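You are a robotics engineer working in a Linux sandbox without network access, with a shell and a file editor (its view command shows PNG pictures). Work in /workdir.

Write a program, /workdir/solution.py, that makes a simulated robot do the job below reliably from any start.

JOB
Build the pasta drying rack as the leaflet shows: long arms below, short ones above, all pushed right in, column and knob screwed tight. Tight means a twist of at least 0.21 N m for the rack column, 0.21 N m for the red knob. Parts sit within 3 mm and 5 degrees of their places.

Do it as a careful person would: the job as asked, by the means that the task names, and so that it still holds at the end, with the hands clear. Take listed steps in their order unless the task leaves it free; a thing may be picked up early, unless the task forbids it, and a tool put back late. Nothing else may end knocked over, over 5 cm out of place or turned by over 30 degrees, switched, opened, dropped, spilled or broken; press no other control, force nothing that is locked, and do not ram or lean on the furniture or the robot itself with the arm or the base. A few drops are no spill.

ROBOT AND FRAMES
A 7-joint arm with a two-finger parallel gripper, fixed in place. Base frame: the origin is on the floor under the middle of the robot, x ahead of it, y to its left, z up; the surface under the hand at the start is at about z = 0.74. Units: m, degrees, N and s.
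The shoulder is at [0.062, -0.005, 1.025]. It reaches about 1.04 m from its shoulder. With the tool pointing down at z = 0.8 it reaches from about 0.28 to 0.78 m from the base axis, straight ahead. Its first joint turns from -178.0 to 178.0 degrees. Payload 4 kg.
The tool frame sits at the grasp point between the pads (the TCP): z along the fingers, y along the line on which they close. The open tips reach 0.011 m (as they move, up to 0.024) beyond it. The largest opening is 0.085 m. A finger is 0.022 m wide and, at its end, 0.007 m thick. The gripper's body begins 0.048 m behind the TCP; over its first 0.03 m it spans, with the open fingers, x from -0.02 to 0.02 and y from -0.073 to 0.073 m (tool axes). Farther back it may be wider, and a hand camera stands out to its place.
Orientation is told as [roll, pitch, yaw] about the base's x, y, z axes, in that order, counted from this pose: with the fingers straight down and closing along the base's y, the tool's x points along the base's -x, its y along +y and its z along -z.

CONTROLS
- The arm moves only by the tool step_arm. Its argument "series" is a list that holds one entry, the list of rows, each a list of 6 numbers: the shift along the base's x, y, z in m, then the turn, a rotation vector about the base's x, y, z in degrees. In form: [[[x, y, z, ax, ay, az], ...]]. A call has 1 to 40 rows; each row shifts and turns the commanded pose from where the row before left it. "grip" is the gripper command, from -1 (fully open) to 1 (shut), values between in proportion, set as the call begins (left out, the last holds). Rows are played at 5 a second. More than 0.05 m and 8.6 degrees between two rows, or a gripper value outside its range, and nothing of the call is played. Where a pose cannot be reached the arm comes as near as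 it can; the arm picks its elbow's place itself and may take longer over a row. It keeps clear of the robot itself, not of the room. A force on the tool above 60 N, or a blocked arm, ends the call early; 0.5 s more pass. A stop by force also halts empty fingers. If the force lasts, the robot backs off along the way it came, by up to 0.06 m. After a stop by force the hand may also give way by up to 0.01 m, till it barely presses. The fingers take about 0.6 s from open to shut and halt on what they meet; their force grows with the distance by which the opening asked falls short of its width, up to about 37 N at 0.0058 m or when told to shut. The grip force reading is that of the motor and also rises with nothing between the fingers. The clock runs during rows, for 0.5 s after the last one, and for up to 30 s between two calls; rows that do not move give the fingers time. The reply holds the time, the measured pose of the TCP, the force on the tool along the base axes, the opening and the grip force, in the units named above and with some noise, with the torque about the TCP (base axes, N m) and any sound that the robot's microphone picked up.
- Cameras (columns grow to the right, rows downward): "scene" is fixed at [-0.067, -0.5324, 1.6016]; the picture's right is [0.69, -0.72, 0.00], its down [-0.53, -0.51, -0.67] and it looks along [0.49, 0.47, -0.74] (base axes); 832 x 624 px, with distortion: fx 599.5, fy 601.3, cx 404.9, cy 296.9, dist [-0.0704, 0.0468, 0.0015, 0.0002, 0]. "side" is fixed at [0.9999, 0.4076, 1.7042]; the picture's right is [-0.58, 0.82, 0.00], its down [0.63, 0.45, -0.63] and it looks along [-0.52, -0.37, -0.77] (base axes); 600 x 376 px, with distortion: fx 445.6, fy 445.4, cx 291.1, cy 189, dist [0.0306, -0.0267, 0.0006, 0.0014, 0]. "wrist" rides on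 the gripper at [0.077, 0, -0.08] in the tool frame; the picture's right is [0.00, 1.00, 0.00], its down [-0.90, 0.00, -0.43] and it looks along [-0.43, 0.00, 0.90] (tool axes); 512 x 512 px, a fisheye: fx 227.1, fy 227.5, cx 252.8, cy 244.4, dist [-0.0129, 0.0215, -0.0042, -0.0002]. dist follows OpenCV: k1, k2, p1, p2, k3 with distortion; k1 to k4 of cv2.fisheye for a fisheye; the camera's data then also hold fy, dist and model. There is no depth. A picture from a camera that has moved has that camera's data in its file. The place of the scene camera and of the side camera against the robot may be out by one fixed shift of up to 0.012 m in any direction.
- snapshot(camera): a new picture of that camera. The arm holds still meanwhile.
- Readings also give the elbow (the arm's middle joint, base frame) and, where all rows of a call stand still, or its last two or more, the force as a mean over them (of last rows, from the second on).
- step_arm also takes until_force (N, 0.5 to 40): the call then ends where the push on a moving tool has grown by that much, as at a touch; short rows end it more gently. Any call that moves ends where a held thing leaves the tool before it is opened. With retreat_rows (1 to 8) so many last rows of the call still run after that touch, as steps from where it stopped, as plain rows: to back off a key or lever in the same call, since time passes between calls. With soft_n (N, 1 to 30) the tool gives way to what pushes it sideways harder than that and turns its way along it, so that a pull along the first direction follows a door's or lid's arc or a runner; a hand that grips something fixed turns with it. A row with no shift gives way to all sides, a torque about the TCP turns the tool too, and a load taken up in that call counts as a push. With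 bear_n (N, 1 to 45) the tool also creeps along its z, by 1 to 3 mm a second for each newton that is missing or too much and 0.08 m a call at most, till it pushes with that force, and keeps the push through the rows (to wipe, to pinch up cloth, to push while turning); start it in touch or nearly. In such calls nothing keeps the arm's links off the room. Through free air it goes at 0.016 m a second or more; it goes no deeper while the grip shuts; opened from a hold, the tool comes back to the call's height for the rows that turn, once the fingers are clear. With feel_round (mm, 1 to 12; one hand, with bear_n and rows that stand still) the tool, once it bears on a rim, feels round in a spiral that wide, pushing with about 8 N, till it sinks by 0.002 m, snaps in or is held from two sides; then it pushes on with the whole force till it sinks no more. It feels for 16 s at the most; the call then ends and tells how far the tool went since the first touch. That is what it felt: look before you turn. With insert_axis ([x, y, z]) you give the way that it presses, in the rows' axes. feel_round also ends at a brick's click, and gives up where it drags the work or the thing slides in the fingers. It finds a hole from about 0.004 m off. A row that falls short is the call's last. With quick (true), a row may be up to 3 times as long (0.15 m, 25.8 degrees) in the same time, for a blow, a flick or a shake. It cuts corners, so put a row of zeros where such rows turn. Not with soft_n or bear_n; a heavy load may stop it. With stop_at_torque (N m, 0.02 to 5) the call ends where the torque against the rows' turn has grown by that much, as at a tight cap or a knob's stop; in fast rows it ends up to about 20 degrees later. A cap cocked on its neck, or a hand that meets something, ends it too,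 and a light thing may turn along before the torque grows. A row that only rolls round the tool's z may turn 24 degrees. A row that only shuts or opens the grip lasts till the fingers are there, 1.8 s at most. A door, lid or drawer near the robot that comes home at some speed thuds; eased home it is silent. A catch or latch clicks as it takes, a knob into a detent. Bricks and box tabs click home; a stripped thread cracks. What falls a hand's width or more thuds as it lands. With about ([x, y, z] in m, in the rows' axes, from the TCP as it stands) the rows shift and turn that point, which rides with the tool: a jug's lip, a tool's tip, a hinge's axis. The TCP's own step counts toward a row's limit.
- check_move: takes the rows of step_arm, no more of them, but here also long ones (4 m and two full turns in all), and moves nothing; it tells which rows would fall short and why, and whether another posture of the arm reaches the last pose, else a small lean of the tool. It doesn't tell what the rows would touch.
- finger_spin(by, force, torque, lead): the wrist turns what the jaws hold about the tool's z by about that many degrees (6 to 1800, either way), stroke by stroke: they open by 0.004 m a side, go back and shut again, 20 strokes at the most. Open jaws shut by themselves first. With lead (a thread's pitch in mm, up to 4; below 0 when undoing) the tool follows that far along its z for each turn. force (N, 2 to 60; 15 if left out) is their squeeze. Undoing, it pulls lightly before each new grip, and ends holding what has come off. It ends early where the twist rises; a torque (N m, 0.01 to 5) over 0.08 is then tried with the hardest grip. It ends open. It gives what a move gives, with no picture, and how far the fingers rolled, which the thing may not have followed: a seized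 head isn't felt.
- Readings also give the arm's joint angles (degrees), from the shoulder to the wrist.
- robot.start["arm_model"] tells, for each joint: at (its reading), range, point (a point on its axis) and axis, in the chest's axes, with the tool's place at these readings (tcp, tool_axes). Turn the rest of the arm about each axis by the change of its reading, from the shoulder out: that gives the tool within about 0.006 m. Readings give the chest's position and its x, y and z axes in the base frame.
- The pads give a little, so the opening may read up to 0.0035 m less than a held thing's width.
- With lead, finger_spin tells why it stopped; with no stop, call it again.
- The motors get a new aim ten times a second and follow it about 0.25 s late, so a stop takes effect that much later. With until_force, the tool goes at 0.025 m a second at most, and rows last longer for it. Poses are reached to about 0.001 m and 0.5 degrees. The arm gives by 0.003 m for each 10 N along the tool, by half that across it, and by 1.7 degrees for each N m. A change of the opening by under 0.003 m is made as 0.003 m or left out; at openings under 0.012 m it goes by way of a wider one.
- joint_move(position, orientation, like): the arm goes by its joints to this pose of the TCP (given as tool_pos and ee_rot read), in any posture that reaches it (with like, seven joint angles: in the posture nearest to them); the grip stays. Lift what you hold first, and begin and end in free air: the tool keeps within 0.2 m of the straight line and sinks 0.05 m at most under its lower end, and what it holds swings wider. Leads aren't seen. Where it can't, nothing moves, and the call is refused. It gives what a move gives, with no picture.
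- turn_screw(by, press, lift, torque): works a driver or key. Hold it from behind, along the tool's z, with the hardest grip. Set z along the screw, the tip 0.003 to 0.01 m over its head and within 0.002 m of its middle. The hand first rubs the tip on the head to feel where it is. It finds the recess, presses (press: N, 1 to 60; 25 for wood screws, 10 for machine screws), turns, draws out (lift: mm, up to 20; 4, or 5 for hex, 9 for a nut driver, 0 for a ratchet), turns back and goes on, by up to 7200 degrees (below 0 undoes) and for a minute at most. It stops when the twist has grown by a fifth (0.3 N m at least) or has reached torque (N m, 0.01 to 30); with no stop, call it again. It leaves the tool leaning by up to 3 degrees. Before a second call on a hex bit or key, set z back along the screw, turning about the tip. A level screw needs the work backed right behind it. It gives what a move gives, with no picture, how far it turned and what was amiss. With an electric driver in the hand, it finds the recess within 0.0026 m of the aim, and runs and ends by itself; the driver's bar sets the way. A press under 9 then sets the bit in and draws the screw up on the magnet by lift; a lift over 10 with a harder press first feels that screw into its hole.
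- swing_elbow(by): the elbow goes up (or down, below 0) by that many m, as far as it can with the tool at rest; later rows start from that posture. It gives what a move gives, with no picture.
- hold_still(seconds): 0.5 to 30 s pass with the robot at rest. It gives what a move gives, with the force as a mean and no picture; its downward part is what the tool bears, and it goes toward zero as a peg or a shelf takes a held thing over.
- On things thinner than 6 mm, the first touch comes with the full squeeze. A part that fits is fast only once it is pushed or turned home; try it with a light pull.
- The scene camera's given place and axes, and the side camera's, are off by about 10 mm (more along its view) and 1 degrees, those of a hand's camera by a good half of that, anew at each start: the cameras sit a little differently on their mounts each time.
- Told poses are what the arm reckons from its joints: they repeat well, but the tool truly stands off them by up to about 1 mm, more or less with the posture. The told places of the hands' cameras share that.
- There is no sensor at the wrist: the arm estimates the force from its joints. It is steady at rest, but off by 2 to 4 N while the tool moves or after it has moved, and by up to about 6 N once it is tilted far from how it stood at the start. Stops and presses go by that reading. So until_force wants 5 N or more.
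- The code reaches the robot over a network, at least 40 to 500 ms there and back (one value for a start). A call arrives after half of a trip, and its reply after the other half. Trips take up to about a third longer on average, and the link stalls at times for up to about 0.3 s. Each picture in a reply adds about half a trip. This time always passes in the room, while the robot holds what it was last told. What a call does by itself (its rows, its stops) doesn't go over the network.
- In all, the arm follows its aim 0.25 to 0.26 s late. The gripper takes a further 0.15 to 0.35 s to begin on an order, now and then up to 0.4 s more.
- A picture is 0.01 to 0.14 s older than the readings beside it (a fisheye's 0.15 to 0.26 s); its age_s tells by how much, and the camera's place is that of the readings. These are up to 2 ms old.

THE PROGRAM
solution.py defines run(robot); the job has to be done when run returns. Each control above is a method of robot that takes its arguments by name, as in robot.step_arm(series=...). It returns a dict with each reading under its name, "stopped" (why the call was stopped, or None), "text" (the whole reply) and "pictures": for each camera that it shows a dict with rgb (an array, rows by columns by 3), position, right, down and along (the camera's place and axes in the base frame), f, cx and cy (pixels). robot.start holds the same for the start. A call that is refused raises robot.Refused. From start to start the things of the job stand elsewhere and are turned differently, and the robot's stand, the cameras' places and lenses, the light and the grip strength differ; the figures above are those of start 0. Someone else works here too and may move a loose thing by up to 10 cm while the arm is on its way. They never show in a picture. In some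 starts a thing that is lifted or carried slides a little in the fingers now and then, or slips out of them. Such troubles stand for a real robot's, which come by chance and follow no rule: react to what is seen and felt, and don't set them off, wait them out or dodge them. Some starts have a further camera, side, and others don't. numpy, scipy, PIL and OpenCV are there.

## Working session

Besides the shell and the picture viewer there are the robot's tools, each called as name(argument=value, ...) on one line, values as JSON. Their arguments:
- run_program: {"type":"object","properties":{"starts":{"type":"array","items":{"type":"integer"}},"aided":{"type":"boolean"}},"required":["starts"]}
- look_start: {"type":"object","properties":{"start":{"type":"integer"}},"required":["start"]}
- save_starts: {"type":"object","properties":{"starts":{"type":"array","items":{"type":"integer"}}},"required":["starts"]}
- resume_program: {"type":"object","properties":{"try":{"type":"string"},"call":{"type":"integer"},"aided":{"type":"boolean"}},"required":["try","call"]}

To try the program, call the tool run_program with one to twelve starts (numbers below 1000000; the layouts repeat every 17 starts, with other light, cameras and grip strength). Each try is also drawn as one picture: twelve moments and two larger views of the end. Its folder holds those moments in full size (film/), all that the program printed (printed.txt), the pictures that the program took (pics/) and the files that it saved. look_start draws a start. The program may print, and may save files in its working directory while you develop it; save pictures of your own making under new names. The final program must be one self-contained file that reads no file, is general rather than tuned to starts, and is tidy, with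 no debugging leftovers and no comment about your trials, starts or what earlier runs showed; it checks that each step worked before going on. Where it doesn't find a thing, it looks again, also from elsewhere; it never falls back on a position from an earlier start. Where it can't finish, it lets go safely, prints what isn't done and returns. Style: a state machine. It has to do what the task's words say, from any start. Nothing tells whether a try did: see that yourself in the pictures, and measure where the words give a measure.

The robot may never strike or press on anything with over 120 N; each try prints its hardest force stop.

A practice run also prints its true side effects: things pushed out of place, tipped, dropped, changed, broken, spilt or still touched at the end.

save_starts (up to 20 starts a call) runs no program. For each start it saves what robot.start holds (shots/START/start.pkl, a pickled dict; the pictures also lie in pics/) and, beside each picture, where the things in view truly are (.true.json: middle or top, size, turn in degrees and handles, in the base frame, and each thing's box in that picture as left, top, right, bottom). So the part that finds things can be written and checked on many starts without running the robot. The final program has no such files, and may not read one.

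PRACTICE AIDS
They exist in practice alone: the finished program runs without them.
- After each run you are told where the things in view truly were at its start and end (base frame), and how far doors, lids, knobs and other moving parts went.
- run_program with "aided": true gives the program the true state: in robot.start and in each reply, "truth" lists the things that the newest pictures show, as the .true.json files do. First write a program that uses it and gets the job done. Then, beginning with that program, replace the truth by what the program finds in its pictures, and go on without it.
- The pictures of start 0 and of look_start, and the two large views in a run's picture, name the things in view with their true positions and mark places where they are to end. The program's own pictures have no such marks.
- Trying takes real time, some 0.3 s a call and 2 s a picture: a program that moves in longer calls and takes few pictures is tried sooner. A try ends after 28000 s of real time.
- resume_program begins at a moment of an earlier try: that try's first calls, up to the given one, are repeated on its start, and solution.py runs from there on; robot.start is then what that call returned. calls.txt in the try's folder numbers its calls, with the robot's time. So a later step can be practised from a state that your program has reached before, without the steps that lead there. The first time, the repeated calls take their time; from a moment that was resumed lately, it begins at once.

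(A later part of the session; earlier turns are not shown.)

```bash
cd /workdir && cat src/60_job.py
```

```text
# ---------------------------------------------------------------- the job

SEAT = {COLLAR: 0.027, COLUMN: 0.045, LARGE_HUB: 0.150, SLEEVE: 0.174, SMALL_HUB: 0.210, KNOB: 0.234}
STUD_TOP, ROD_TOP = 0.057, 0.245
SOCKET_DEPTH = 0.017
PITCH = 1.25


class Job:
    """The state machine: each state does one step, checks it and gives the next state."""

    def __init__(self, robot):
        self.hand = Hand(robot)
        self.room = self.hand.room
        self.rounds = 0
        self.station = None

    @property
    def foot(self):
        return self.room.rack[0]

    def on_rack(self, shape):
        return [part for part in self.room.rack if part.shape is shape]

    def missing(self, known=()):
        """The shapes of the parts that are neither on the rack nor among the known ones."""
        left = Counter({shape: shape.count for shape in SHAPES})
        return list((left - Counter(part.shape for part in [*self.room.rack, *known])).elements())

    def seated(self, shape):
        return Part(shape, self.foot.base + UP * SEAT[shape])

    # ------------------------------------------------------------ looking

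    def look_over_table(self):
        """Pictures from above the whole table, from other places each time."""
        hand, room = self.hand, self.room
        radius, lean, offset = ((0.46, 25, 0), (0.56, 20, 13), (0.36, 15, -13))[self.rounds % 3]
        self.rounds += 1
        bearings = np.array([70, 43, 16, -11, -38]) + offset
        hand.open_to(FULL_OPENING)
        views = []
        for bearing in bearings if hand.arm.bearing(hand.p) > 16 else bearings[::-1]:
            hand.travel(room.base + toward(bearing) * radius + UP * (room.table + 0.34), tool_frame(bearing, lean))
            views.append(hand.look())
        return views

    def look_at(self, place, distance):
        def pose(heading, lean):
            rot = tool_frame(heading, lean)
            return place - rot[:, 2] * distance - rot @ CAMERA_AT, rot
        best = max(product(range(0, 360, 20), (0, 15, 30)), key=lambda way: self.hand.ease([pose(*way)]) - 0.2 * way[1])
        self.hand.travel(*pose(*best))
        return self.hand.look()

    def look_again(self, place):
        """Looks down on a place where things may have changed, and renews what is known of the parts round it."""
        self.hand.open_to(FULL_OPENING)
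        view = self.look_at(at_height(place, self.room.table), 0.33)
        kept = [part for part in self.room.loose if norm(flat(part.centre - place)) > 0.16]
        self.room.loose = kept + find_parts([view], self.room, self.missing(kept), kept + self.room.rack[:1])
        say("look again", mm(place), [(p.shape.name, mm(p.centre)) for p in self.room.loose[len(kept):]])  # DEV

    def locate(self, shape):
        """The loose part of this shape that is nearest to the rack; it is searched for if none is known."""
        for _ in range(4):
            known = [part for part in self.room.loose if part.shape is shape]
            if known:
                return min(known, key=lambda part: norm(flat(part.centre - self.foot.base)))
            self.room.loose = find_parts(self.look_over_table(), self.room, self.missing(), self.room.rack[:1])
        raise Trouble("the %s is nowhere to be seen" % shape.name)

    def centre_rack(self, place):
        shift = flat(place - self.foot.base)
        self.room.rack = [part.moved(shift) for part in self.room.rack]

    def sight_foot(self, view):
        """Checks that the foot stands where it stood; if not, the known rack is shifted with it."""
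        seen = fit([view], self.foot, reach=10, before=[self.hand.held] if self.hand.load else [])
        say(" foot", mm(seen.base - self.foot.base), round(seen.support, 2))  # DEV
        if seen.support >= 0.4 and norm(seen.base - self.foot.base) < 0.004:
            if len(self.room.rack) == 1:
                self.centre_rack(seen.base)
            return True
        if seen.support < 0.4:
            found = (find_parts([view], self.room, [FOOT])
                     or find_parts([self.look_at(self.foot.base, 0.48)], self.room, [FOOT]))
            if not found:
                raise Trouble("the foot is not in sight")
            seen = found[0]
        self.centre_rack(seen.base)
        return False

    def view_of_rack(self, pose):
        """A picture from a pose that depends on where the rack stands."""
        for _ in range(3):
            self.hand.travel(*pose())
            view = self.hand.look()
            if self.sight_foot(view):
                return view
        raise Trouble("the foot's place is unclear")

    # ------------------------------------------------------------ taking and leaving

    def rate(self, part, grip, space):
        """How good a grip is: the arm's ease, less what the fingers lack of free space."""
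        table, fingers = self.room.table, grip.fingers(part, self.room.table)
        free = np.min(np.maximum(self.room.plan.read(space, fingers), fingers[:, 2] - table - LOW))
        cramped = 0.0 if part.shape.count > 1 else 1500 * max(0.015 - free, 0.0)
        return self.hand.ease([grip.pose(part, table), grip.hover(part, table)]) - cramped

    def best_grip(self, part, grips):
        """The best of these grips and its rating; the first in the list is the usual way to lean."""
        space = self.room.space_round(part)
        return max(((grip, self.rate(part, grip, space) - 0.4 * abs(grip.lean - grips[0].lean) - 0.4 * abs(grip.roll))
                    for grip in grips), key=lambda entry: entry[1])

    def take(self, part, grip):
        """Looks at a loose part from close by, grips it and lifts it."""
        hand, table = self.hand, self.room.table
        say("take", part.shape.name, mm(part.centre), vars(grip))  # DEV
        hand.open_to(grip.opening(part))
        hand.travel(*grip.hover(part, table))
        seen = lay_on(hand.look(), part, 16)
        say(" seen", mm(seen.centre - part.centre), round(seen.support, 2))  # DEV
        if seen.support < 0.4:
            self.look_again(part.centre)
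            raise Trouble("the %s is not where it was seen" % part.shape.name)
        p, rot = hand.source = grip.pose(seen, table)
        hand.go(p + UP * 0.03, rot, within=0.001)
        hand.move(p, step=0.01, until_force=12)
        if hand.p[2] < p[2] + 0.003:
            hand.open_to(0.0)
        say(" gripped", hand.opening, mm(hand.p - p), hand.force)  # DEV
        if abs(hand.opening - grip.span(part)) > 0.004:
            hand.open_to(grip.opening(part))
            hand.go(p + UP * 0.05)
            self.look_again(part.centre)
            raise Trouble("the fingers did not close on the %s" % part.shape.name)
        self.room.loose.remove(part)
        hand.hold(seen)
        hand.load.base[1], hand.load.axis = 0.0, unit(hand.load.axis * [1, 0, 1])
        hand.go(hand.aim_p + UP * 0.04, step=0.02)

    def release(self, room=0.016):
        load, self.hand.load = self.hand.load, None
        self.hand.open_to(self.hand.opening + room)
        return load.moved(self.hand.p, self.hand.rot)

    def put_down(self, p, rot):
        """Sets the held part down on the table, with the tool at this pose."""
        hand = self.hand
        hand.travel(p + UP * 0.05, rot)
        hand.move(p - UP * 0.001, step=0.01, until_force=6)
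        part = self.release(0.01)
        hand.go(hand.aim_p + UP * 0.05)
        self.room.loose.append(self.room.settled(part))
        self.look_again(part.centre)

    def measure_load(self, view):
        """Fits the held part anew: it may have slid or tilted between the pads."""
        hand, was = self.hand, self.hand.held
        seen = fit([view], was, (0.004, 0.0007, 0.004), (0.3, 6.0, 0.3), hand.rot, reach=24)
        say(" in hand", mm((seen.base - was.base) @ hand.rot), mm((seen.top - was.top) @ hand.rot), round(angle_between(seen.axis, was.axis), 1), round(seen.support, 2), "err", err(was), err(seen))  # DEV
        if seen.support > 0.35:
            hand.hold(seen)

    def upright(self, heading, place):
        """The pose of the tool that stands the held part upright on a place."""
        load = self.hand.load
        rot = tool_frame(heading, 0)
        rot = turn_onto(rot @ load.axis, UP) @ rot
        return place - rot @ load.base, rot

    # ------------------------------------------------------------ the states

    def survey(self):
        """Maps the table, finds the parts and learns how the camera sits on the hand."""
        hand, room = self.hand, self.room
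        room.rack = []
        views = self.look_over_table()
        room.chart(views)
        standing = [part for part in find_parts(views, room, SHAPES) if not part.shape.lies]
        if len(standing) < 4:
            raise Trouble("too few of the parts are in sight")
        hand.mount, standing = fit_mount(views, standing, hand.mount, 6)
        room.table = standing[0].base[2]
        room.rack = [part for part in standing if part.shape is FOOT]
        mark = max((part for part in standing if part.shape in (COLLAR, LARGE_HUB, SMALL_HUB)),
                   key=lambda part: min(hand.ease([pose]) for pose in self.poses_round(part)))
        near = []
        for pose in self.poses_round(mark):
            hand.travel(*pose)
            near.append(hand.look())
        mount, fitted = fit_mount(views + near, standing, hand.mount, 16)
        mark = fitted[standing.index(mark)]
        say("mount", mm(mount[:3]), np.degrees(mount[3:]).round(2), "table", mm(mark.base), [round(lay_on(view, mark, 2).support, 2) for view in near])  # DEV
        if min(lay_on(view, mark, 2).support for view in near) < 0.45:
            raise Trouble("the %s did not stay in its place" % mark.shape.name)
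        hand.mount, room.table, room.rack = mount, mark.base[2], []
        room.chart(views)
        parts = find_parts(views, room, self.missing())
        room.rack, room.loose = ([part for part in parts if (part.shape is FOOT) == foot] for foot in (True, False))
        say("found", len(parts), "missing", [shape.name for shape in self.missing(room.loose)])  # DEV
        if not room.rack:
            raise Trouble("the foot is not in sight")
        return self.fetch

    def poses_round(self, part):
        """Poses from which the camera sees a part near by, from several sides and in several corners of its picture."""
        bearing, poses = self.hand.arm.bearing(part.base), []
        for heading, lean, distance, ray in ((100, 0, 0.25, (0, -10)), (100, 0, 0.14, (0, -25)), (30, 10, 0.14, (30, -20)),
                                             (-50, 40, 0.15, (0, -40)), (-100, 15, 0.16, (-30, -20))):
            rot = tool_frame(bearing + heading, lean)
            p = part.top - rot @ turn([*ray, 0]) @ UP * distance - rot @ CAMERA_AT
            poses.append((at_height(p, max(p[2], self.room.table + 0.075)), rot))
        return poses

    def fetch(self):
        """Takes the part that the leaflet wants next."""
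        shape = self.missing()[0]
        part = self.locate(shape)
        grips = ERECTING_GRIPS if shape is COLUMN else arm_grips(shape) if shape.lies else standing_grips(shape)
        grip, rating = self.best_grip(part, grips)
        say("rating", round(rating, 1))  # DEV
        if shape is COLUMN and rating < 3:
            return self.bring_column
        self.take(part, grip)
        return self.stand_column if shape is COLUMN else self.plug if shape.lies else self.stack

    def stack(self):
        """Slides the held part over the stud or the rod, down to its seat."""
        hand, shape = self.hand, self.hand.load.shape
        tip, back = (STUD_TOP, 0.13) if shape is COLLAR else (ROD_TOP, 0.09)

        def over(heading, height, back=0.0):
            return self.upright(heading, self.foot.base + UP * height - toward(heading) * back)
        heading = max(range(0, 360, 15), key=lambda heading: hand.ease(
            [over(heading, tip + 0.04, back), over(heading, tip + 0.02), over(heading, SEAT[shape])]))
        view = self.view_of_rack(lambda: over(heading, tip + 0.04, back))
        self.measure_load(view)
        hand.go(*over(heading, tip + 0.025))
        hand.go(*over(heading, tip + 0.004), within=0.0005, point=hand.load.base)
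        ckpt(self, shape.name + " over")  # DEV
        self.lower(SEAT[shape] + (0.004 if shape is KNOB else 0.0), tip)
        self.release()
        self.room.rack.append(self.seated(shape))
        hand.go(hand.aim_p - toward(heading) * 0.07 + UP * 0.02)
        seen = fit([hand.look()], self.seated(shape), (0.002, 0.002, 0.01), reach=10)
        say(" seated", mm(seen.base - self.seated(shape).base), round(seen.support, 2))  # DEV
        if seen.support > 0.5:
            self.centre_rack(seen.base)
        return self.screw_knob if shape is KNOB else self.fetch

    def lower(self, seat, tip):
        """Lowers the held part until its base is at that height, feeling for the way where it catches."""
        hand = self.hand
        for _ in range(4):
            left = hand.held.base[2] - self.room.table - seat
            hand.move(hand.aim_p - UP * (left + 0.002), step=0.005, until_force=9)
            left = hand.held.base[2] - self.room.table - seat
            say(" lowered", mm(hand.held.base - self.foot.base), hand.force)  # DEV
            if left > 0.002:
                hand.play(hand.STILL * 2, bear_n=12, feel_round=3, insert_axis=[0, 0, -1])
                left = hand.held.base[2] - self.room.table - seat
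                say(" felt", mm(hand.held.base - self.foot.base), hand.force)  # DEV
            if left <= 0.002:
                return
        hand.move(hand.aim_p + UP * (self.room.table + tip + 0.02 - hand.held.base[2]), step=0.01)
        raise Trouble("the %s does not go down" % hand.load.shape.name)

    def bring_column(self):
        """Lays the column where the hand can take it to stand it up."""
        hand, room = self.hand, self.room
        column = self.locate(COLUMN)
        grip, space = self.best_grip(column, ROD_GRIPS)[0], room.space_round(column)
        places = room.plan.points[::4, ::4].reshape(-1, 3)
        places = at_height(places.T, np.full(len(places), column.base[2])).T
        options = []
        for heading in range(0, 360, 15):
            spine = places[:, None] + np.outer(np.linspace(0, 0.2, 7), toward(heading))
            free = np.minimum(room.plan.read(space, spine), room.plan.read(room.to_edge, spine) - 0.03).min(1)
            options += [(norm(place + toward(heading) * 0.1 - column.at(0.1)) + 0.001 * angle_between(
                toward(heading), column.axis), Part(COLUMN, place, toward(heading))) for place in places[free > 0.045]]
        for _, laid in sorted(options, key=lambda option: option[0])[::3]:
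            poses = [way(laid, room.table) for each in (grip, ERECTING_GRIPS[0]) for way in (each.pose, each.hover)]
            if hand.ease(poses) > 14:
                self.take(column, grip)
                self.put_down(*grip.pose(laid, room.table))
                return self.fetch
        raise Trouble("there is no free place for the column")

    def stand_column(self):
        """Turns the held column upright and sets it on the stud."""
        hand = self.hand

        def over(heading, height):
            return self.upright(heading, self.foot.base + UP * height)
        heading = max(range(0, 360, 15), key=lambda heading: hand.ease([over(heading, 0.11), over(heading, 0.05)]))
        view = self.view_of_rack(lambda: over(heading, STUD_TOP + 0.05))
        self.measure_load(view)
        hand.go(*over(heading, STUD_TOP + 0.004), within=0.0005, point=hand.load.base)
        hand.look()  # DEV
        ckpt(self, "column over")  # DEV
        self.lower(0.051, STUD_TOP)
        self.release(0.03)
        self.room.rack.append(self.seated(COLUMN))
        hand.go(hand.aim_p + toward(heading) * 0.06 + UP * 0.02)
        seen = fit([hand.look()], self.seated(COLUMN).moved(UP * 0.005), (0.001, 0.001, 0.01), (3, 3, 0.001), reach=10)
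        say(" stands", mm(seen.base - self.foot.base), seen.axis, round(seen.support, 2))  # DEV
        return self.screw_column

    def spin(self, height, opening, turns, **turning):
        """Grips the rack from above at that height and screws what is there down with the wrist."""
        hand = self.hand
        p = self.foot.base + UP * height
        rot = max((tool_frame(heading) for heading in range(0, 360, 15)),
                  key=lambda rot: hand.ease([(p, rot), (p + UP * 0.07, rot)]) - 0.1 * abs(hand.arm.posture(p, rot)[6]))
        hand.open_to(opening)
        hand.travel(p + UP * 0.07, rot)
        hand.look()  # DEV
        hand.go(p, step=0.02, within=0.0007)
        left = 360 * turns
        for _ in range(6):
            reply = hand.robot.finger_spin(by=min(left, 1800), lead=PITCH, **turning)
            hand.note(reply)
            say(" spin", {k: v for k, v in reply.items() if k not in hand.robot.start}, reply["stopped"], reply["text"].split("chest axes")[1][60:])  # DEV
            left -= abs(reply["fingers rolled"])
            if reply["stopped"] or left < 45:
                break
        hand.open_to(opening)
        hand.go(hand.aim_p + UP * 0.07)
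        return reply

    def screw_column(self):
        self.spin(0.225, 0.03, 4.8, force=40)
        return self.tighten_column

    def swing_round(self, pose, angle, axis):
        """Poses that carry a pose round an upright axis by that angle."""
        p, rot = pose
        steps = np.linspace(0, angle, 2 + int(abs(angle) / 5))[1:]
        return [(axis + turn(UP * step) @ (p - axis), turn(UP * step) @ rot) for step in steps]

    def tighten_column(self):
        """Twists the column by its wood until it resists."""
        hand = self.hand

        def pose(heading, back=0.0):
            rot = tool_frame(heading, -45)
            return self.foot.base + UP * 0.115 - rot[:, 2] * 0.008 + toward(heading) * back, rot
        heading = max(range(0, 360, 15), key=lambda heading: hand.ease(
            [pose(heading, 0.07), pose(heading), pose(heading - 40)]))
        hand.open_to(0.05)
        view = self.view_of_rack(lambda: pose(heading, 0.07))
        seen = fit([view], self.seated(COLUMN), (0.001, 0.001, 0.01), reach=10)
        say(" column", mm(seen.base - self.foot.base), round(seen.support, 2))  # DEV
        ckpt(self, "before tightening")  # DEV
        for _ in range(2):
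            hand.go(*pose(heading + 8), within=0.001)
            hand.move(*pose(heading))
            twists = [hand.reply["torque"][2]]
            hand.open_to(0.0)
            twists.append(hand.reply["torque"][2])
            for step in self.swing_round(pose(heading), -40, self.foot.base):
                hand.move(*step)
                twists.append(hand.reply["torque"][2])
            force = hand.force  # DEV
            hand.open_to(0.05)
            say(" twist", twists, hand.reply["torque"][2], force - hand.force)  # DEV
        hand.go(*pose(heading - 40, 0.07))
        return self.fetch

    def facing(self, hub, azimuth, radius, aside=0.0):
        """The pose of the tool that points the held arm at a socket, with its tip that far from the hub's middle."""
        load = self.hand.load
        outward = unit(np.cross(toward(azimuth + 90), hub.axis))
        rot = tool_frame(azimuth + 180, 20)
        rot = turn_onto(rot @ load.axis, -outward) @ rot
        return hub.centre + outward * radius + toward(azimuth + 90) * aside - rot @ load.top, rot

    def sighting(self, hub, azimuth):
        """The pose from which the camera looks at the hub's side, over the held arm."""
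        rot = tool_frame(azimuth + 180, 42)
        return hub.centre + toward(azimuth) * 0.2 + UP * 0.07 - rot @ CAMERA_AT, rot

    def choose_station(self, hub, pitch):
        """The side of the rack at which the hand works best; for short arms it lies between two long ones."""
        below = self.on_rack(LONG_ARM) if hub.shape is SMALL_HUB else []
        sides = heading_of(below[0].axis) + np.arange(30, 360, 60) if below else range(0, 360, 10)
        return max(sides, key=lambda azimuth: self.hand.ease(
            [self.sighting(hub, azimuth)] + [self.facing(hub, azimuth + step, radius) for radius in (0.01, 0.05)
                                             for step in (-pitch / 2, 0, pitch / 2, pitch)]))

    def aim_at_socket(self, far, hub, azimuth):
        """Measures the hub, the socket and the held arm from close by, with the arm's tip clear of the column."""
        hand, placed = self.hand, self.on_rack(self.hand.load.shape)
        hand.go(*self.facing(hub, azimuth, hub.shape.radius + 0.028, aside=-0.024))
        near = hand.look()
        self.measure_load(near)
        hub = fit([far, near], hub, (0.003, 0.003, 0.002), (2, 2, 0.001), reach=6, before=[hand.held] + placed)
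        azimuth += wrap(true_yaw(hub.shape) - azimuth, 360 / hand.load.shape.count)
        say(" hub", mm(hub.centre - self.seated(hub.shape).centre), np.degrees(hub.axis[:2]).round(1), round(hub.support, 2), "azimuth", azimuth, "err", err(hub))  # DEV
        return hub, azimuth

    def insert(self, far, hub):
        """Pushes the held arm into the socket nearest to the station; after a miss it tries higher and lower."""
        hand, mouth = self.hand, hub.shape.radius
        azimuth = self.station + wrap(true_yaw(hub.shape) - self.station, 360 / hand.load.shape.count)
        for rise in (0.0, 0.002, -0.002, 0.004):
            hub, azimuth = self.aim_at_socket(far, hub, azimuth)
            aim = hub.moved(UP * rise)
            hand.go(*self.facing(aim, azimuth, mouth + 0.014))
            hand.go(*self.facing(aim, azimuth, mouth + 0.006), within=0.0006, point=hand.load.top)
            ckpt(self, "before socket")  # DEV
            inward = hand.held.axis
            hand.move(hand.aim_p + inward * (SOCKET_DEPTH + 0.010), step=0.004, until_force=7 if mouth > 0.025 else 6)
            depth = mouth - norm(hand.held.top - hub.centre)
            say(" in", mm(depth), round(hand.force @ inward, 1), "rise", mm(rise), bool(hand.reply["stopped"]))  # DEV
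            if depth > 0.007:
                return hub, azimuth
            hand.go(hand.aim_p - inward * 0.02)
        raise Trouble("the %s misses its socket" % hand.load.shape.name)

    def last_azimuth(self, shape):
        """Where the last arm of a hub is left: the long ones leave gaps over the loose parts near the rack."""
        offsets = [flat(part.centre - self.foot.base) for part in self.room.loose if shape is LONG_ARM]
        return max(self.station + np.arange(0, 60, 5), key=lambda azimuth: min(
            [60] + [abs(wrap(heading_of(offset) - azimuth, 60)) + 400 * (norm(offset) - 0.15) for offset in offsets]))

    def plug(self):
        """Pushes the held arm into a free socket of its hub and turns the hub on by one socket."""
        hand, shape = self.hand, self.hand.load.shape
        hub_shape, pitch = LARGE_HUB if shape is LONG_ARM else SMALL_HUB, 360 / shape.count
        if hand.load.axis[0] < 0:
            hand.load = Part(shape, hand.load.top, -hand.load.axis)
        placed = len(self.on_rack(shape))
        if not placed:
            self.station = self.choose_station(self.seated(hub_shape), pitch)
        far = self.view_of_rack(lambda: self.sighting(self.seated(hub_shape), self.station))
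        hub, azimuth = self.insert(far, self.seated(hub_shape))
        goal = self.station + pitch if placed < shape.count - 1 else self.last_azimuth(shape)
        angle = goal - azimuth + 2 * np.sign(goal - azimuth) if abs(goal - azimuth) > 2 else 0.0
        hand.play(hand.rows(self.swing_round((hand.aim_p, hand.aim_rot), angle, hub.centre)) + hand.STILL * 2)
        self.centre_rack(hub.centre)
        say(" swung", mm(hub_shape.radius - norm(hand.held.top - hub.centre)), round(hand.force @ hand.held.axis, 1))  # DEV
        hand.move(hand.aim_p + hand.held.axis * 0.012, step=0.002, until_force=7 if shape is LONG_ARM else 6)
        say(" pushed", mm(hub_shape.radius - norm(hand.held.top - hub.centre)), round(hand.force @ hand.held.axis, 1), bool(hand.reply["stopped"]))  # DEV
        hand.look()  # DEV
        self.release(0.012)
        self.room.rack = [part for part in self.room.rack if part.shape is not shape]
        spokes = [toward(goal + k * pitch) for k in range(placed + 1)]
        self.room.rack += [Part(shape, hub.centre + spoke * (hub_shape.radius - SOCKET_DEPTH), spoke) for spoke in spokes]
        hand.go(hand.aim_p + UP * 0.035)
        hand.go(hand.aim_p + UP * 0.015 + toward(goal) * 0.11)
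        view, home = hand.look(), self.on_rack(shape)[0]
        seen = fit([view], home, (0.004, 0.004, 0.004), (0.001, 3, 3), np.column_stack([home.axis, np.cross(UP, home.axis), UP]), reach=16, before=[hub])
        say(" arm out by", mm((seen.top - home.top) @ home.axis), "droop", mm(seen.top[2] - home.top[2]), "turn", round(wrap(heading_of(seen.axis) - goal), 1), round(seen.support, 2), "err", err(home))  # DEV
        return self.fetch

    def screw_knob(self):
        self.spin(0.262, 0.05, 8, force=30, torque=0.35)
        self.look_at(self.foot.base, 0.5)
        return None

    def put_back(self):
        """Returns the held part to where it was taken."""
        self.put_down(*self.hand.source)
        return self.fetch

    def search(self):
        """Looks for a part that has left the fingers."""
        ckpt(self, "dropped at %s" % self.hand.p)  # DEV
        self.look_again(self.hand.p)
        return self.fetch

    def run(self, state):
        failures = Counter()
        while state:
            ckpt(self, "STATE " + state.__name__)  # DEV
            try:
                state = state()
            except Trouble as trouble:
                print("Trouble: %s." % trouble)
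                say("TROUBLE", trouble)  # DEV
                step = len(self.room.rack)
                failures[step] += 1
                if failures[step] > 4:
                    return
                if isinstance(trouble, Dropped):
                    state = self.search
                elif self.hand.load and failures[step] % 2 == 0:
                    state = self.put_back
```

```bash
cd /workdir && cat src/40_find.py dev/tools2.py dev/off.py dev/n.sh dev/t.sh dev/mk.sh
```

```text
# ---------------------------------------------------------------- finding things

class Plan:
    """A square of a level plane, as a grid of cells."""

    def __init__(self, middle, half, cell):
        self.corner, self.cell = np.array(middle) - [half, half, 0.0], cell
        steps = np.arange(int(2 * half / cell)) * cell
        self.points = self.corner + np.stack(np.meshgrid(steps, steps, 0.0, indexing="ij"), -1)[:, :, 0]

    def read(self, grid, points):
        cells = np.clip(np.rint((points - self.corner) / self.cell).astype(int), 0, len(grid) - 1)
        return grid[cells[..., 0], cells[..., 1]]

    def tones(self, view, blend):
        tones = view.tone(view.colours(view.project(self.points)), blend)
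        return cv2.GaussianBlur(tones.astype(np.float32), (0, 0), 0.8)

    def distance_to(self, mask):
        return cv2.distanceTransform((~mask).astype(np.uint8), cv2.DIST_L2, 5) * self.cell

    def bare(self, view):
        """The cells that a picture shows, and those that are the table's top: wide even areas of the coldest tone."""
        seen = view.sees(self.points, 0.004) & (unit(view.p - self.points)[..., 2] > 0.42)
        tone = np.where(seen, self.tones(view, WARM), np.float32(9))
        even = seen & (tone - cv2.erode(tone, np.ones((9, 9), np.uint8)) < 0.2)
        count, labels = cv2.connectedComponents((self.distance_to(~even) > 0.02).astype(np.uint8))
        level = np.percentile(tone[seen], 5)
        cold = np.isin(labels, [k for k in range(1, count) if np.median(tone[labels == k]) < level + 0.3])
        return seen, even & ((self.distance_to(cold) < 0.025) | (tone < level + 0.2))


class Room:
    """The table, the loose parts on it, and what the hand has to keep clear of: the rack, the leaflet, the wall."""

    def __init__(self, base):
        self.base, self.table = base, TABLE
        self.plan = Plan(base + [0.3, 0.0, self.table], 1.0, 0.006)
        self.to_tall = self.to_edge = self.to_taken = np.ones(self.plan.points.shape[:2])
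        self.loose, self.rack = [], []

    def chart(self, views):
        """Maps the table's edge, what is taken up on it, and the big things that stand on it or behind it."""
        plan = self.plan
        looks, votes = np.sum([plan.bare(view) for view in views], axis=0)
        bare, wide = votes > 0, np.argwhere(plan.distance_to(2 * votes <= looks) > 0.03)[:, ::-1]
        if not len(wide):
            raise Trouble("the table is not in sight")
        top = cv2.fillConvexPoly(np.zeros(bare.shape, np.uint8), cv2.convexHull(wide), 1) > 0
        top = plan.distance_to(top) < 0.035
        behind = np.any([plan.read(top, self.base + (plan.points - self.base) * share)
                         for share in np.linspace(0.2, 1, 30)], axis=0)
        depth = plan.distance_to(bare | ~behind)
        labels = cv2.connectedComponents((depth > 0.04).astype(np.uint8))[1]
        tall = (plan.distance_to(np.isin(labels, labels[depth > 0.125])) < 0.055) & ~bare
        self.to_tall, self.to_edge, self.to_taken = (plan.distance_to(x) for x in (tall, ~top, ~bare))

    def settled(self, part):
        """The part at the height at which it rests."""
        return part.moved(UP * (self.table + (part.shape.lies or 0.0) - part.base[2]))

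    def usable(self, points):
        return (self.plan.read(self.to_edge, points) > 0) & (self.plan.read(self.to_tall, points) > 0)

    def clearance(self, points, low):
        """How far points are from the tall things, from the rack and, with low, from the layer of loose parts."""
        height = points[..., 2] - self.table
        gap = np.maximum(self.plan.read(self.to_tall, points) + 0.4 * np.minimum(height, TALL), height - TALL)
        return np.min([gap, *([height - LOW] if low else []), *(part.gap(points) for part in self.rack)], axis=0)

    def space_round(self, part):
        """A map of the distance to whatever else than this part is on the table."""
        points = self.plan.points
        taken = (self.to_taken == 0) & (self.to_edge > 0) & (part.distance(points) > 0.015)
        for other in self.loose + self.rack[:1]:
            if other is not part:
                taken |= other.distance(points) < 0.002
        return self.plan.distance_to(taken)


def standing_match(plan, tone, places, view, shape):
    """How much a part standing at each place would stand out from its surroundings."""
    smear = flat(places - view.p)[:, None] * shape.length / 2 / (view.p[2] - places[0, 2])
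    spokes = ring(16)
    inner = places[:, None] + spokes * 0.7 * shape.radius
    outer = places[:, None] + spokes * (shape.radius + 0.006) + smear * np.sign((spokes * smear).sum(2, keepdims=True))
    inner, outer = np.sort(plan.read(tone, inner)), np.sort(plan.read(tone, outer))
    return (inner[:, 3] + inner.mean(1) - outer[:, -6] - outer.mean(1)) / 2


def lying_match(plan, tone, places, shape, heading):
    """How much a part lying at each place with this heading would stand out from its surroundings."""
    along, aside, width = toward(heading), toward(heading + 90), shape.radius - 0.005
    spine = np.outer(np.linspace(-1, 1, 9), along) * (shape.length / 2 - 0.007)
    sides = np.vstack([spine + aside * side * (1.4 * shape.radius + 0.004) for side in (1, -1)])
    ends = np.outer([-1, -1, 1, 1], along) * (shape.length / 2 + 0.008) + np.outer([-1, 1, -1, 1], aside) * width
    inner, sides, ends = (plan.read(tone, places[:, None] + x) for x in (spine, sides, ends))
    return (inner.min(1) + inner.mean(1)) / 2 - np.maximum(np.sort(sides)[:, -6], np.sort(ends)[:, -2])


def proposals(view, shape, room, taken):
    """Places on the table at which the picture may show a part of this shape, the likeliest first."""
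    height = room.table + (shape.lies or shape.length / 2)
    spread = 1.1 * (view.p[2] - height)
    plan = Plan(at_height(view.p, height), spread + 0.1, 0.002)
    places = plan.points[::2, ::2].reshape(-1, 3)
    places = places[(np.linalg.norm(flat(places - view.p), axis=1) < spread) & room.usable(places)]
    for part in taken:
        places = places[part.distance(places) > 0.006]
    places = places[view.sees(places)]
    if not len(places):
        return []
    tone = plan.tones(view, shape.blend)
    tone = np.clip(tone - np.percentile(plan.read(tone, places), 30), 0.0, 1.2)
    places = places[plan.read(cv2.dilate(tone, np.ones((5, 5), np.uint8)), places) > 0.25]
    if not len(places):
        return []
    if shape.lies:
        headings = np.arange(0, 180, 3)
        matches = np.array([lying_match(plan, tone, places, shape, heading) for heading in headings])
        match, axes = matches.max(0), np.array([toward(heading) for heading in headings])[matches.argmax(0)]
    else:
        match, axes = standing_match(plan, tone, places, view, shape), np.tile(UP, (len(places), 1))
    found = []
    while len(found) < shape.count + 3 and match.max() > 0.25:
        best = match.argmax()
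        found.append((Part(shape, places[best] - axes[best] * shape.length / 2, axes[best]), match[best]))
        match[np.linalg.norm(places - places[best], axis=1) < 0.02] = 0
    return found


def lay_on(view, guess, reach, height=1e-5):
    """Fits a part that stands or lies on a level top."""
    return fit([view], guess, (0.02, 0.02, height), (0.001, 0.001, 5 if guess.shape.lies else 0.001), reach=reach)


def rod_first(view, column):
    """The column turned so that its axis points to the end at which the picture shows the rod."""
    def rod_tone(part):
        spine = part.base + np.outer(np.linspace(0.12, 0.18, 14), part.axis)
        lanes = spine[:, None] + np.outer(np.arange(-9, 10) * 0.002, np.cross(UP, part.axis))
        tones = view.tone(view.colours(view.project(lanes)), WARM)
        return np.median(tones[:, 5:-5] - np.maximum(tones[:, :-10], tones[:, 10:]), axis=0).max()
    return max(column, Part(COLUMN, column.top, -column.axis), key=rod_tone)


def find_parts(views, room, wanted, taken=()):
    """The loose parts that the pictures show; wanted lists a shape once for each part of it."""
    found, wanted = [], list(wanted)
    for kinds in ([FOOT], [LONG_ARM], [SHORT_ARM], [COLUMN], [KNOB], [COLLAR, LARGE_HUB, SMALL_HUB], [SLEEVE]):
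        ranked = []
        for shape, view in product([shape for shape in kinds if shape in wanted], views):
            for guess, match in proposals(view, shape, room, [*taken, *found]):
                part = lay_on(view, guess, 6, height=0.003)
                if shape is COLUMN:
                    part = lay_on(view, rod_first(view, part), 4, height=0.003)
                slant = norm(flat(part.centre - view.p)) / (view.p[2] - room.table)
                ranked.append((part.support * min(1.0, match / 0.6) - 0.1 * slant, room.settled(part)))
        for worth, part in sorted(ranked, key=lambda entry: -entry[0]):
            if worth > 0.3 and part.shape in wanted and all(other.distance(part.centre) > 0.006 for other in found):
                found.append(part)
                wanted.remove(part.shape)
    return found


def fit_mount(views, parts, mount, reach):
    """Finds how the camera truly sits on the hand, and the table's height, from several views of standing parts."""
    parts, rise = list(parts), 0.0
    prior = np.diag(1 / np.r_[[0.006] * 3, [0.012] * 3, 0.002, [0.03] * 2 * len(parts)])
    for span in [r for r in (16, 16, 10, 6, 6, 4, 3, 2, 2) if r <= reach]:
        rows, misses = [], []
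        for view in views:
            view.remount(mount)
            for k, part in enumerate(parts):
                if angle_between(view.p - part.centre, UP) > 55:
                    continue
                points, slopes, miss, seen = part.sightings(view, span)
                own = np.kron(np.eye(len(parts))[k], slopes[:, :2])
                row = np.hstack([-slopes @ view.rot, -np.cross(points - view.p, slopes) @ view.rot, slopes[:, 2:], own])
                rows.append(row[seen])
                misses.append(miss[seen])
        step = robust_solve(np.vstack(rows), np.concatenate(misses), prior,
                            np.r_[-mount, -rise, np.zeros(2 * len(parts))], max(0.6, span / 3))
        mount, rise = mount + step[:6], rise + step[6]
        parts = [part.moved(np.r_[shift, step[6]]) for part, shift in zip(parts, step[7:].reshape(-1, 2))]
    return mount, parts


# ---- development only
import pickle as _pk, os as _os, json as _js, traceback as _tb
np.set_printoptions(precision=3, suppress=True, linewidth=160)
class Logged:
    def __init__(s, robot):
        s._r = robot; s.start = robot.start; s.Refused = robot.Refused; s.log = []; s.n = 0; s.last = robot.start; s.truth = robot.start.get('truth'); s.f = open('trace.txt', 'w'); s.notes = open('notes.txt', 'w'); s.job = None
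    def __getattr__(s, name):
        f = getattr(s._r, name)
        def call(**kw):
            s.n += 1
            try: r = f(**kw)
            except s.Refused as e:
                print(s.n, name, 'REFUSED', e, file=s.f, flush=True); raise
            if r.get('truth'): s.truth = r['truth']
            if 'tool_pos' in r: s.last = r
            a = {k: (v if k != 'series' else (len(v[0]), np.round(np.sum(v[0], 0) * [1e3, 1e3, 1e3, 1, 1, 1], 1).tolist())) for k, v in kw.items() if k not in ('like', 'position', 'orientation')}
            skip = ('t:', 'tool_pos', 'ee_rot', 'wrist_force', 'torque:', 'opening', 'finger_force', 'joint angles', 'elbow', 'chest', 'joints allow', 'taken', 'mean force')
            extra = ' | '.join(l for l in r['text'].split('\n') if not l.startswith(skip))
            if 'tool_pos' in r: print(s.n, name, a, '-> t', r['t'], r['tool_pos'], r['ee_rot'], 'F', r['wrist_force'], 'T', r['torque'], 'op', r['opening'], r['finger_force'], 'q', [round(x) for x in r['joint angles']], extra, file=s.f, flush=True)
            else: print(s.n, name, a, extra, ('pic %d' % len(s.log)) if name == 'snapshot' else '', file=s.f, flush=True)
            if name == 'snapshot':
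                pic = dict(r['pictures'][kw['camera']]); pic.update(call=s.n, cam=kw['camera'], truth=r.get('truth'), **{k: s.last[k] for k in ('tool_pos', 'ee_rot', 'opening')})
                if s.job:
                    h = s.job.hand; tup = lambda p: (SHAPES.index(p.shape), p.base.copy(), p.axis.copy())
                    pic.update(mount=h.mount.copy(), table=h.room.table, rack=[tup(p) for p in h.room.rack], loose=[tup(p) for p in h.room.loose], load=h.load and tup(h.held), where=[f.name for f in _tb.extract_stack()[-7:-2]])
                s.log.append(pic)
            return r
        return call
    def save(s): _pk.dump(s.log, open('log.pkl', 'wb'))
    def true(s, name): return [t for t in s.truth if name in t['name']]
L = None
def say(*a):
    print('#', *a, file=L.f, flush=True); print('[%d]' % L.n, *a, file=L.notes, flush=True)
def mm(v): return (np.array(v) * 1000).round(1).tolist()
TRUE_NAMES = {'collar': 'dark foot collar', 'column': 'rack column', 'long arm': 'long rack arm', 'short arm': 'short rack arm'}
def err(part):
    ts = [t for t in (L.truth or []) if t['name'] == TRUE_NAMES.get(part.shape.name, part.shape.name)]
    if not ts: return None
    c = part.at(part.shape.extent / 2); t = min(ts, key=lambda t: norm(t['centre'] - c)); d = np.array(t['centre']) - c
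    if part.shape.count > 1:
        A = np.column_stack([part.axis, unit(np.cross(UP, part.axis)), UP])
        return mm(d @ A), round(min(t['tilt'], 180 - t['tilt']) - 90), mm(t['foot_top_z'][0] + 0.006 - part.top[2])
    return mm(d), t['tilt']
def true_yaw(shape):
    t = L.true(shape.name)
    if not t: t = [x for p in L.log if p['truth'] for x in p['truth'] if x['name'] == shape.name][-1:]
    return t[0]['yaw']
class _P(_pk.Pickler):
    def persistent_id(s, o):
        if isinstance(o, type) and globals().get(o.__name__) is o: return 'c' + o.__name__
        if isinstance(o, Shape): return 'c' + [k for k, v in globals().items() if v is o and k.isupper()][0]
        if isinstance(o, Logged): return 'r'
        if isinstance(o, View): return 'n'
        if isinstance(o, Plan): return 'p'
def ckpt(job, label=''):
    if label.startswith('STATE') or ALL_CKPT:
        with open('ckpt_%d.pkl' % L.n, 'wb') as f: _P(f).dump((label, job))
    say('CKPT', label, 't', L.last['t'])
def restore(name, call):
    class U(_pk.Unpickler):
        def persistent_load(s, k): return L if k == 'r' else None if k in 'np' else globals()[k[1:]]
    import glob
    L.n = call
    label, job = U(open(glob.glob('/workdir/runs/%s*/ckpt_%d.pkl' % (name, call))[0], 'rb')).load()
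    job.room.plan = Room(job.room.base).plan
    return label, job
RESUME = None; ALL_CKPT = False; BODY = None
def run(robot):
    global L
    L = Logged(robot)
    try:
        if RESUME: label, job = restore(*RESUME)
        else: label, job = 'STATE survey', Job(L)
        L.job = job
        if BODY: BODY(job)
        else: job.run(getattr(job, label.split()[1]))
    except Exception: 
        say(_tb.format_exc()); print(_tb.format_exc()[-400:])
    finally: L.save(); print('t', L.last['t'], 'calls', L.n)
import sys,pickle,glob,types
sys.path.insert(0,'/workdir/dev')
for f in sorted(glob.glob('/workdir/src/[0-8]*.py')): exec(compile(open(f).read(),f,'exec'))
np.set_printoptions(precision=3,suppress=True,linewidth=160)
def mm(v): return (np.array(v)*1000).round(1).tolist()
def load(run): return pickle.load(open(glob.glob('/workdir/runs/%03d_*/log.pkl'%run)[0] if isinstance(run,int) else '/workdir/runs/%s/log.pkl'%run,'rb'))
def fake(pic,mount=np.zeros(6)):
    h=types.SimpleNamespace(p=np.array(pic['tool_pos']),rot=Rotation.from_euler('xyz',pic['ee_rot'],degrees=True).as_matrix()@TOOL_DOWN,opening=pic['opening'],mount=mount)
    h.eye_p=np.array([0.0775,0,-0.0799]); h.eye_rot=np.array([[0,1,0],[-0.9026,0,-0.4305],[-0.4305,0,0.9026]]).T
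    return h
def mkview(pic,mount=np.zeros(6)): return View(pic,fake(pic,mount))
def draw(v,parts,size=512,box=None,gain=1.0):
    if box is None: box=(0,0,512)
    x,y,n=box
    im=cv2.resize(np.clip(v.rgb[y:y+n,x:x+n]*gain,0,255).astype('uint8'),(size,size),interpolation=cv2.INTER_CUBIC)
    for part in parts:
        A=frame_about(part.axis); P=part.shape.outline((v.p-part.base)@A)[0]@A.T+part.base; ok=v.sees(P)
        for u,k in zip((v.project(P)-[x,y]+.5)*size/n,ok): cv2.circle(im,tuple(u.astype(int)),1,(0,255,0) if k else (255,0,255),-1)
    return im
def sheet(ims,cols,out='/tmp/a.png'):
    ims=list(ims)+[ims[0]*0]*(-len(ims)%cols)
    cv2.imwrite(out,np.vstack([np.hstack(ims[i:i+cols]) for i in range(0,len(ims),cols)])[...,::-1])
def survey_log(s): return load(('018' if s<26 else '019')+'_start%d'%s)
TN={'marble foot':FOOT,'dark foot collar':COLLAR,'large hub':LARGE_HUB,'long rack arm':LONG_ARM,'spacer sleeve':SLEEVE,'small hub':SMALL_HUB,'short rack arm':SHORT_ARM,'rack column':COLUMN}
def tparts(truth):
    out=[]
    for t in truth:
        sh=TN.get(t['name'])
        if sh is None: continue
        c=np.array(t['centre'])
        if sh is COLUMN: a=toward(t['yaw']); out.append(Part(sh,c-a*0.1,a))
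        elif sh.lies: a=toward(t['yaw']+90); out.append(Part(sh,c-a*sh.length/2,a))
        else: out.append(Part(sh,at_height(c,t['foot_top_z'][0])))
    return out
def P(t): return Part(SHAPES[t[0]],t[1],t[2])
def lview(p): return mkview(p,p['mount'])
def bycall(log,c): return [p for p in log if p['call']==c][0]
def crop(v,point,n,parts=(),size=400,gain=1.0):
    u=v.project(point); x,y=np.clip((u-n/2).astype(int),0,512-n); return draw(v,parts,size,(x,y,n),gain)
#!/bin/sh
# notes of a run: n.sh RUN from to
grep -v "CKPT\|rating" /workdir/runs/$1/notes.txt | awk -v a=$2 -v b=$3 '/^\[/{n=substr($1,2)+0} n>=a && n<=b' | sed "s/np.float64//g; s/'heading': //; s/'lean': //; s/'roll': //; s/, 'length'.*//; s/, /,/g" | cut -c1-${4:-200}
#!/bin/sh
# trace of a run: t.sh RUN from to
awk -v a=$2 -v b=$3 '/^[0-9]/{n=$1+0} n>=a && n<=b' /workdir/runs/$1/trace.txt | grep -v CKPT | sed "s/step_arm //; s/'series': //; s/, /,/g; s/ T \[[^]]*\]//; s/; the commanded pose is now the measured one//; s/out of reach,approached as far as the arm can/OOR/; s/snapshot {'camera': 'wrist'}//; s/\.0,/,/g" | cut -c1-${4:-260}
cd /workdir; cat src/[1-6]*.py dev/tools2.py > solution.py; echo "$1" >> solution.py; [ -n "$2" ] && cat $2 >> solution.py; python3 -m py_compile solution.py; date
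```

```bash
cd /workdir && ls runs | tail -12; for k in 2 4; do echo "== $k"; sh dev/n.sh 022_start$k 0 9999 190; done
```

```text
019_start30
019_start31
019_start32
019_start33
020_start1
020_start7
021_start1
021_start7
022_start1
022_start2
022_start3
022_start4
== 2
[27] mount [-3.2,0.3,11.8] [0.05 0.15 0.1 ] table [607.4,-61.0,740.1] [0.87,0.89,0.93,0.88,0.94]
[27] found 17 missing []
[27] take collar [446.1,429.5,749.1] {310,30,0.0
[30]  seen [-0.0,-0.7,0.0] 0.94
[33]  gripped 0.0536 [0.0,-0.3,0.2] [-1.59 -1.82  0.52]
[36]  foot [1.1,0.5,-0.0] 0.53
[36]  in hand [-0.0,-0.3,0.1] [0.3,-0.3,0.3] 1.3 0.67 err ([-0.2,-0.3,-0.4],0) ([-0.5,-0.4,-0.4],0)
[42]  lowered [0.3,-0.3,56.6] [-2.2 -0.3 -0.2]
[43]  felt [-0.4,-0.6,23.6] [-2.11 -2.53  6.25]
[47]  seated [-0.7,0.4,-0.1] 0.76
[47] take column [839.0,95.3,755.1] {180,0,30
[52]  seen [-3.2,-1.4,-0.0] 0.85
[57]  gripped 0.0 [4.5,2.2,4.5] [-3.11 -0.75  4.89]
[65] look again [839.0,95.3,755.1] [('column',[840.9,95.1,755.1]),('spacer sleeve',[780.5,-34.4,758.1])]
[65] TROUBLE the fingers did not close on the column
[65] take column [840.9,95.1,755.1] {0,0,-30
[69]  seen [-1.3,-0.3,0.0] 0.96
[72]  gripped 0.0101 [-0.0,-0.3,0.0] [-1.43 -1.62 -0.55]
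[76] TROUBLE the column slipped out of the fingers
[79] look again [278.0,737.5,779.1] [('column',[345.3,766.1,755.1])]
[79] take column [345.3,766.1,755.1] {180,45,12
[83]  seen [-1.8,-2.7,-0.0] 0.88
[86]  gripped 0.0284 [-0.0,0.5,-0.0] [-2.31  0.96 -1.26]
[89]  foot [-0.2,-0.5,-0.0] 0.64
[89]  in hand [0.1,-0.5,1.0] [0.6,-0.5,0.4] 0.4 0.95 err ([-1.4,0.8,-0.8],0) ([-1.8,0.5,-0.1],0)
[94]  lowered [0.5,-0.6,50.0] [ 2.84 -3.35 -0.75]
[97]  stands [-1.0,0.4,49.0] [ 0.009 -0.011  1.   ] 0.93
[102]  spin {'mean force': [-1.96,0.0,-1.49],'fingers rolled': 940.0,'strokes': 6} None s rolled: 940.0
strokes: 6
[103]  spin {'mean force': [-0.01,-2.2,-1.81],'fingers rolled': 596.0,'strokes': 6} None s rolled: 596.0
strokes: 6
[104]  spin {'mean force': [-3.86,0.06,-2.38],'fingers rolled': 192.0,'strokes': 4} None s rolled: 192.0
strokes: 4
[109]  foot [1.5,-0.3,-0.0] 0.44
[109]  column [0.0,-1.0,43.8] 0.8
[122]  twist [0.28,0.01,0.35,0.47,0.44,0.35,0.38,0.55,0.52,0.42,0.18] -0.16 [-4.04 -4.49  0.49]
[136]  twist [0.27,0.16,0.57,0.58,0.53,0.55,0.13,0.4,0.6,0.37,0.37] 0.05 [-4.21 -4.57  0.52]
[137] take large hub [534.7,257.5,752.1] {110,40,0.0
[140]  seen [0.1,-1.0,0.0] 0.9
[143]  gripped 0.0576 [0.4,1.0,0.5] [ 0.38 -0.95 -1.44]
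[147]  foot [-0.1,0.5,-0.0] 0.88
[147]  in hand [0.1,0.3,0.3] [-0.0,0.3,0.2] 0.4 0.56 err ([-0.4,0.5,-0.2],0) ([-0.6,0.1,-0.1],0)
[153]  lowered [1.0,0.4,244.9] [-0.2 -1.2 -0.6]
[154]  felt [-0.4,2.3,232.7] [-0.65 -1.65  5.06]
[155]  lowered [-0.3,2.2,232.7] [-0.8 -3.1 -1. ]
[156]  felt [-2.2,2.1,152.2] [-0.76 -2.02  1.11]
[157]  lowered [-2.2,2.0,149.5] [ 1.13 -1.66 -0.3 ]
[160]  seated [-2.0,2.3,-0.7] 0.7
[160] take long arm [215.2,483.2,758.1] {180,20,12
[164]  seen [-1.4,1.2,0.0] 0.87
[167]  gripped 0.0121 [0.2,-0.2,-0.3] [-0.15 -0.69 -1.83]
[170]  foot [0.8,-0.5,-0.0] 0.69
[172]  in hand [3.2,0.5,-4.7] [0.6,1.0,1.9] 2.5 0.69 err ([0.3,0.1,-0.7],0,-2.1) ([-0.9,0.8,-2.7],0,-0.6)
[172]  hub [0.3,0.5,-0.3] [-0.4 -0.1] 0.78 azimuth 279.0 err ([-0.3,-1.3,0.2],0)
[176]  in 10.0 -2.9 rise 0.0 True
[177]  swung 10.3 1.7
[178]  pushed 12.4 -1.6 True
[182] TROUBLE a move did not arrive: out of reach
[182] Traceback (most recent call last):
  File "solution.py",line 1384,in run
    else: job.run(getattr(job,label.split()[1]))
          ~~~~~~~^^^^^^^^^^^^^^^^^^^^^^^^^^^^^^^^
  File "solution.py",line 1295,in run
    state = state()
  File "solution.py",line 1246,in plug
    hand,shape = self.hand,self.hand.load.shape
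                             ^^^^^^^^^^^^^^^^^^^^
AttributeError: 'NoneType' object has no attribute 'shape'

== 4
[25] mount [1.5,4.1,2.0] [-0.36  0.41  0.07] table [523.0,302.8,740.7] [0.98,0.98,0.98,0.96,0.98]
[25] found 17 missing []
[25] take collar [523.2,302.8,749.7] {300,30,0.0
[28]  seen [-0.1,0.1,0.0] 0.98
[31]  gripped 0.0527 [-0.0,-0.5,0.1] [ 0.02 -0.35  1.42]
[34]  foot [1.0,0.1,-0.0] 0.68
[34]  in hand [0.1,0.0,0.0] [0.1,0.0,0.0] 0.1 0.6 err ([0.2,0.2,-0.8],0) ([0.1,0.2,-0.9],0)
[40]  lowered [-0.3,0.1,26.7] [-0.39 -1.29  5.64]
[43]  seated [0.1,0.1,-0.5] 0.77
[43] take column [755.3,175.2,755.7] {0,0,15
[46]  seen [-0.9,-0.4,-0.0] 0.96
[49]  gripped 0.0099 [0.1,0.1,0.2] [ 0.54 -1.62  1.43]
[58] look again [810.6,173.0,754.3] [('column',[808.7,174.1,755.7]),('red knob',[689.2,249.7,754.2]),('spacer sleeve',[702.4,93.5,758.7])]
[58] take column [808.7,174.1,755.7] {0,0,15
[61]  seen [-0.7,0.2,-0.0] 0.95
[64]  gripped 0.0099 [0.5,0.1,-0.3] [ 0.32 -0.68  0.74]
[66] TROUBLE the column slipped out of the fingers
[69] look again [804.8,-2.8,850.2] [('large hub',[717.2,-20.6,752.7]),('spacer sleeve',[702.3,94.2,758.7])]
[121] TROUBLE the column is nowhere to be seen
[173] TROUBLE the column is nowhere to be seen
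[224] TROUBLE the column is nowhere to be seen
[275] TROUBLE the column is nowhere to be seen
```

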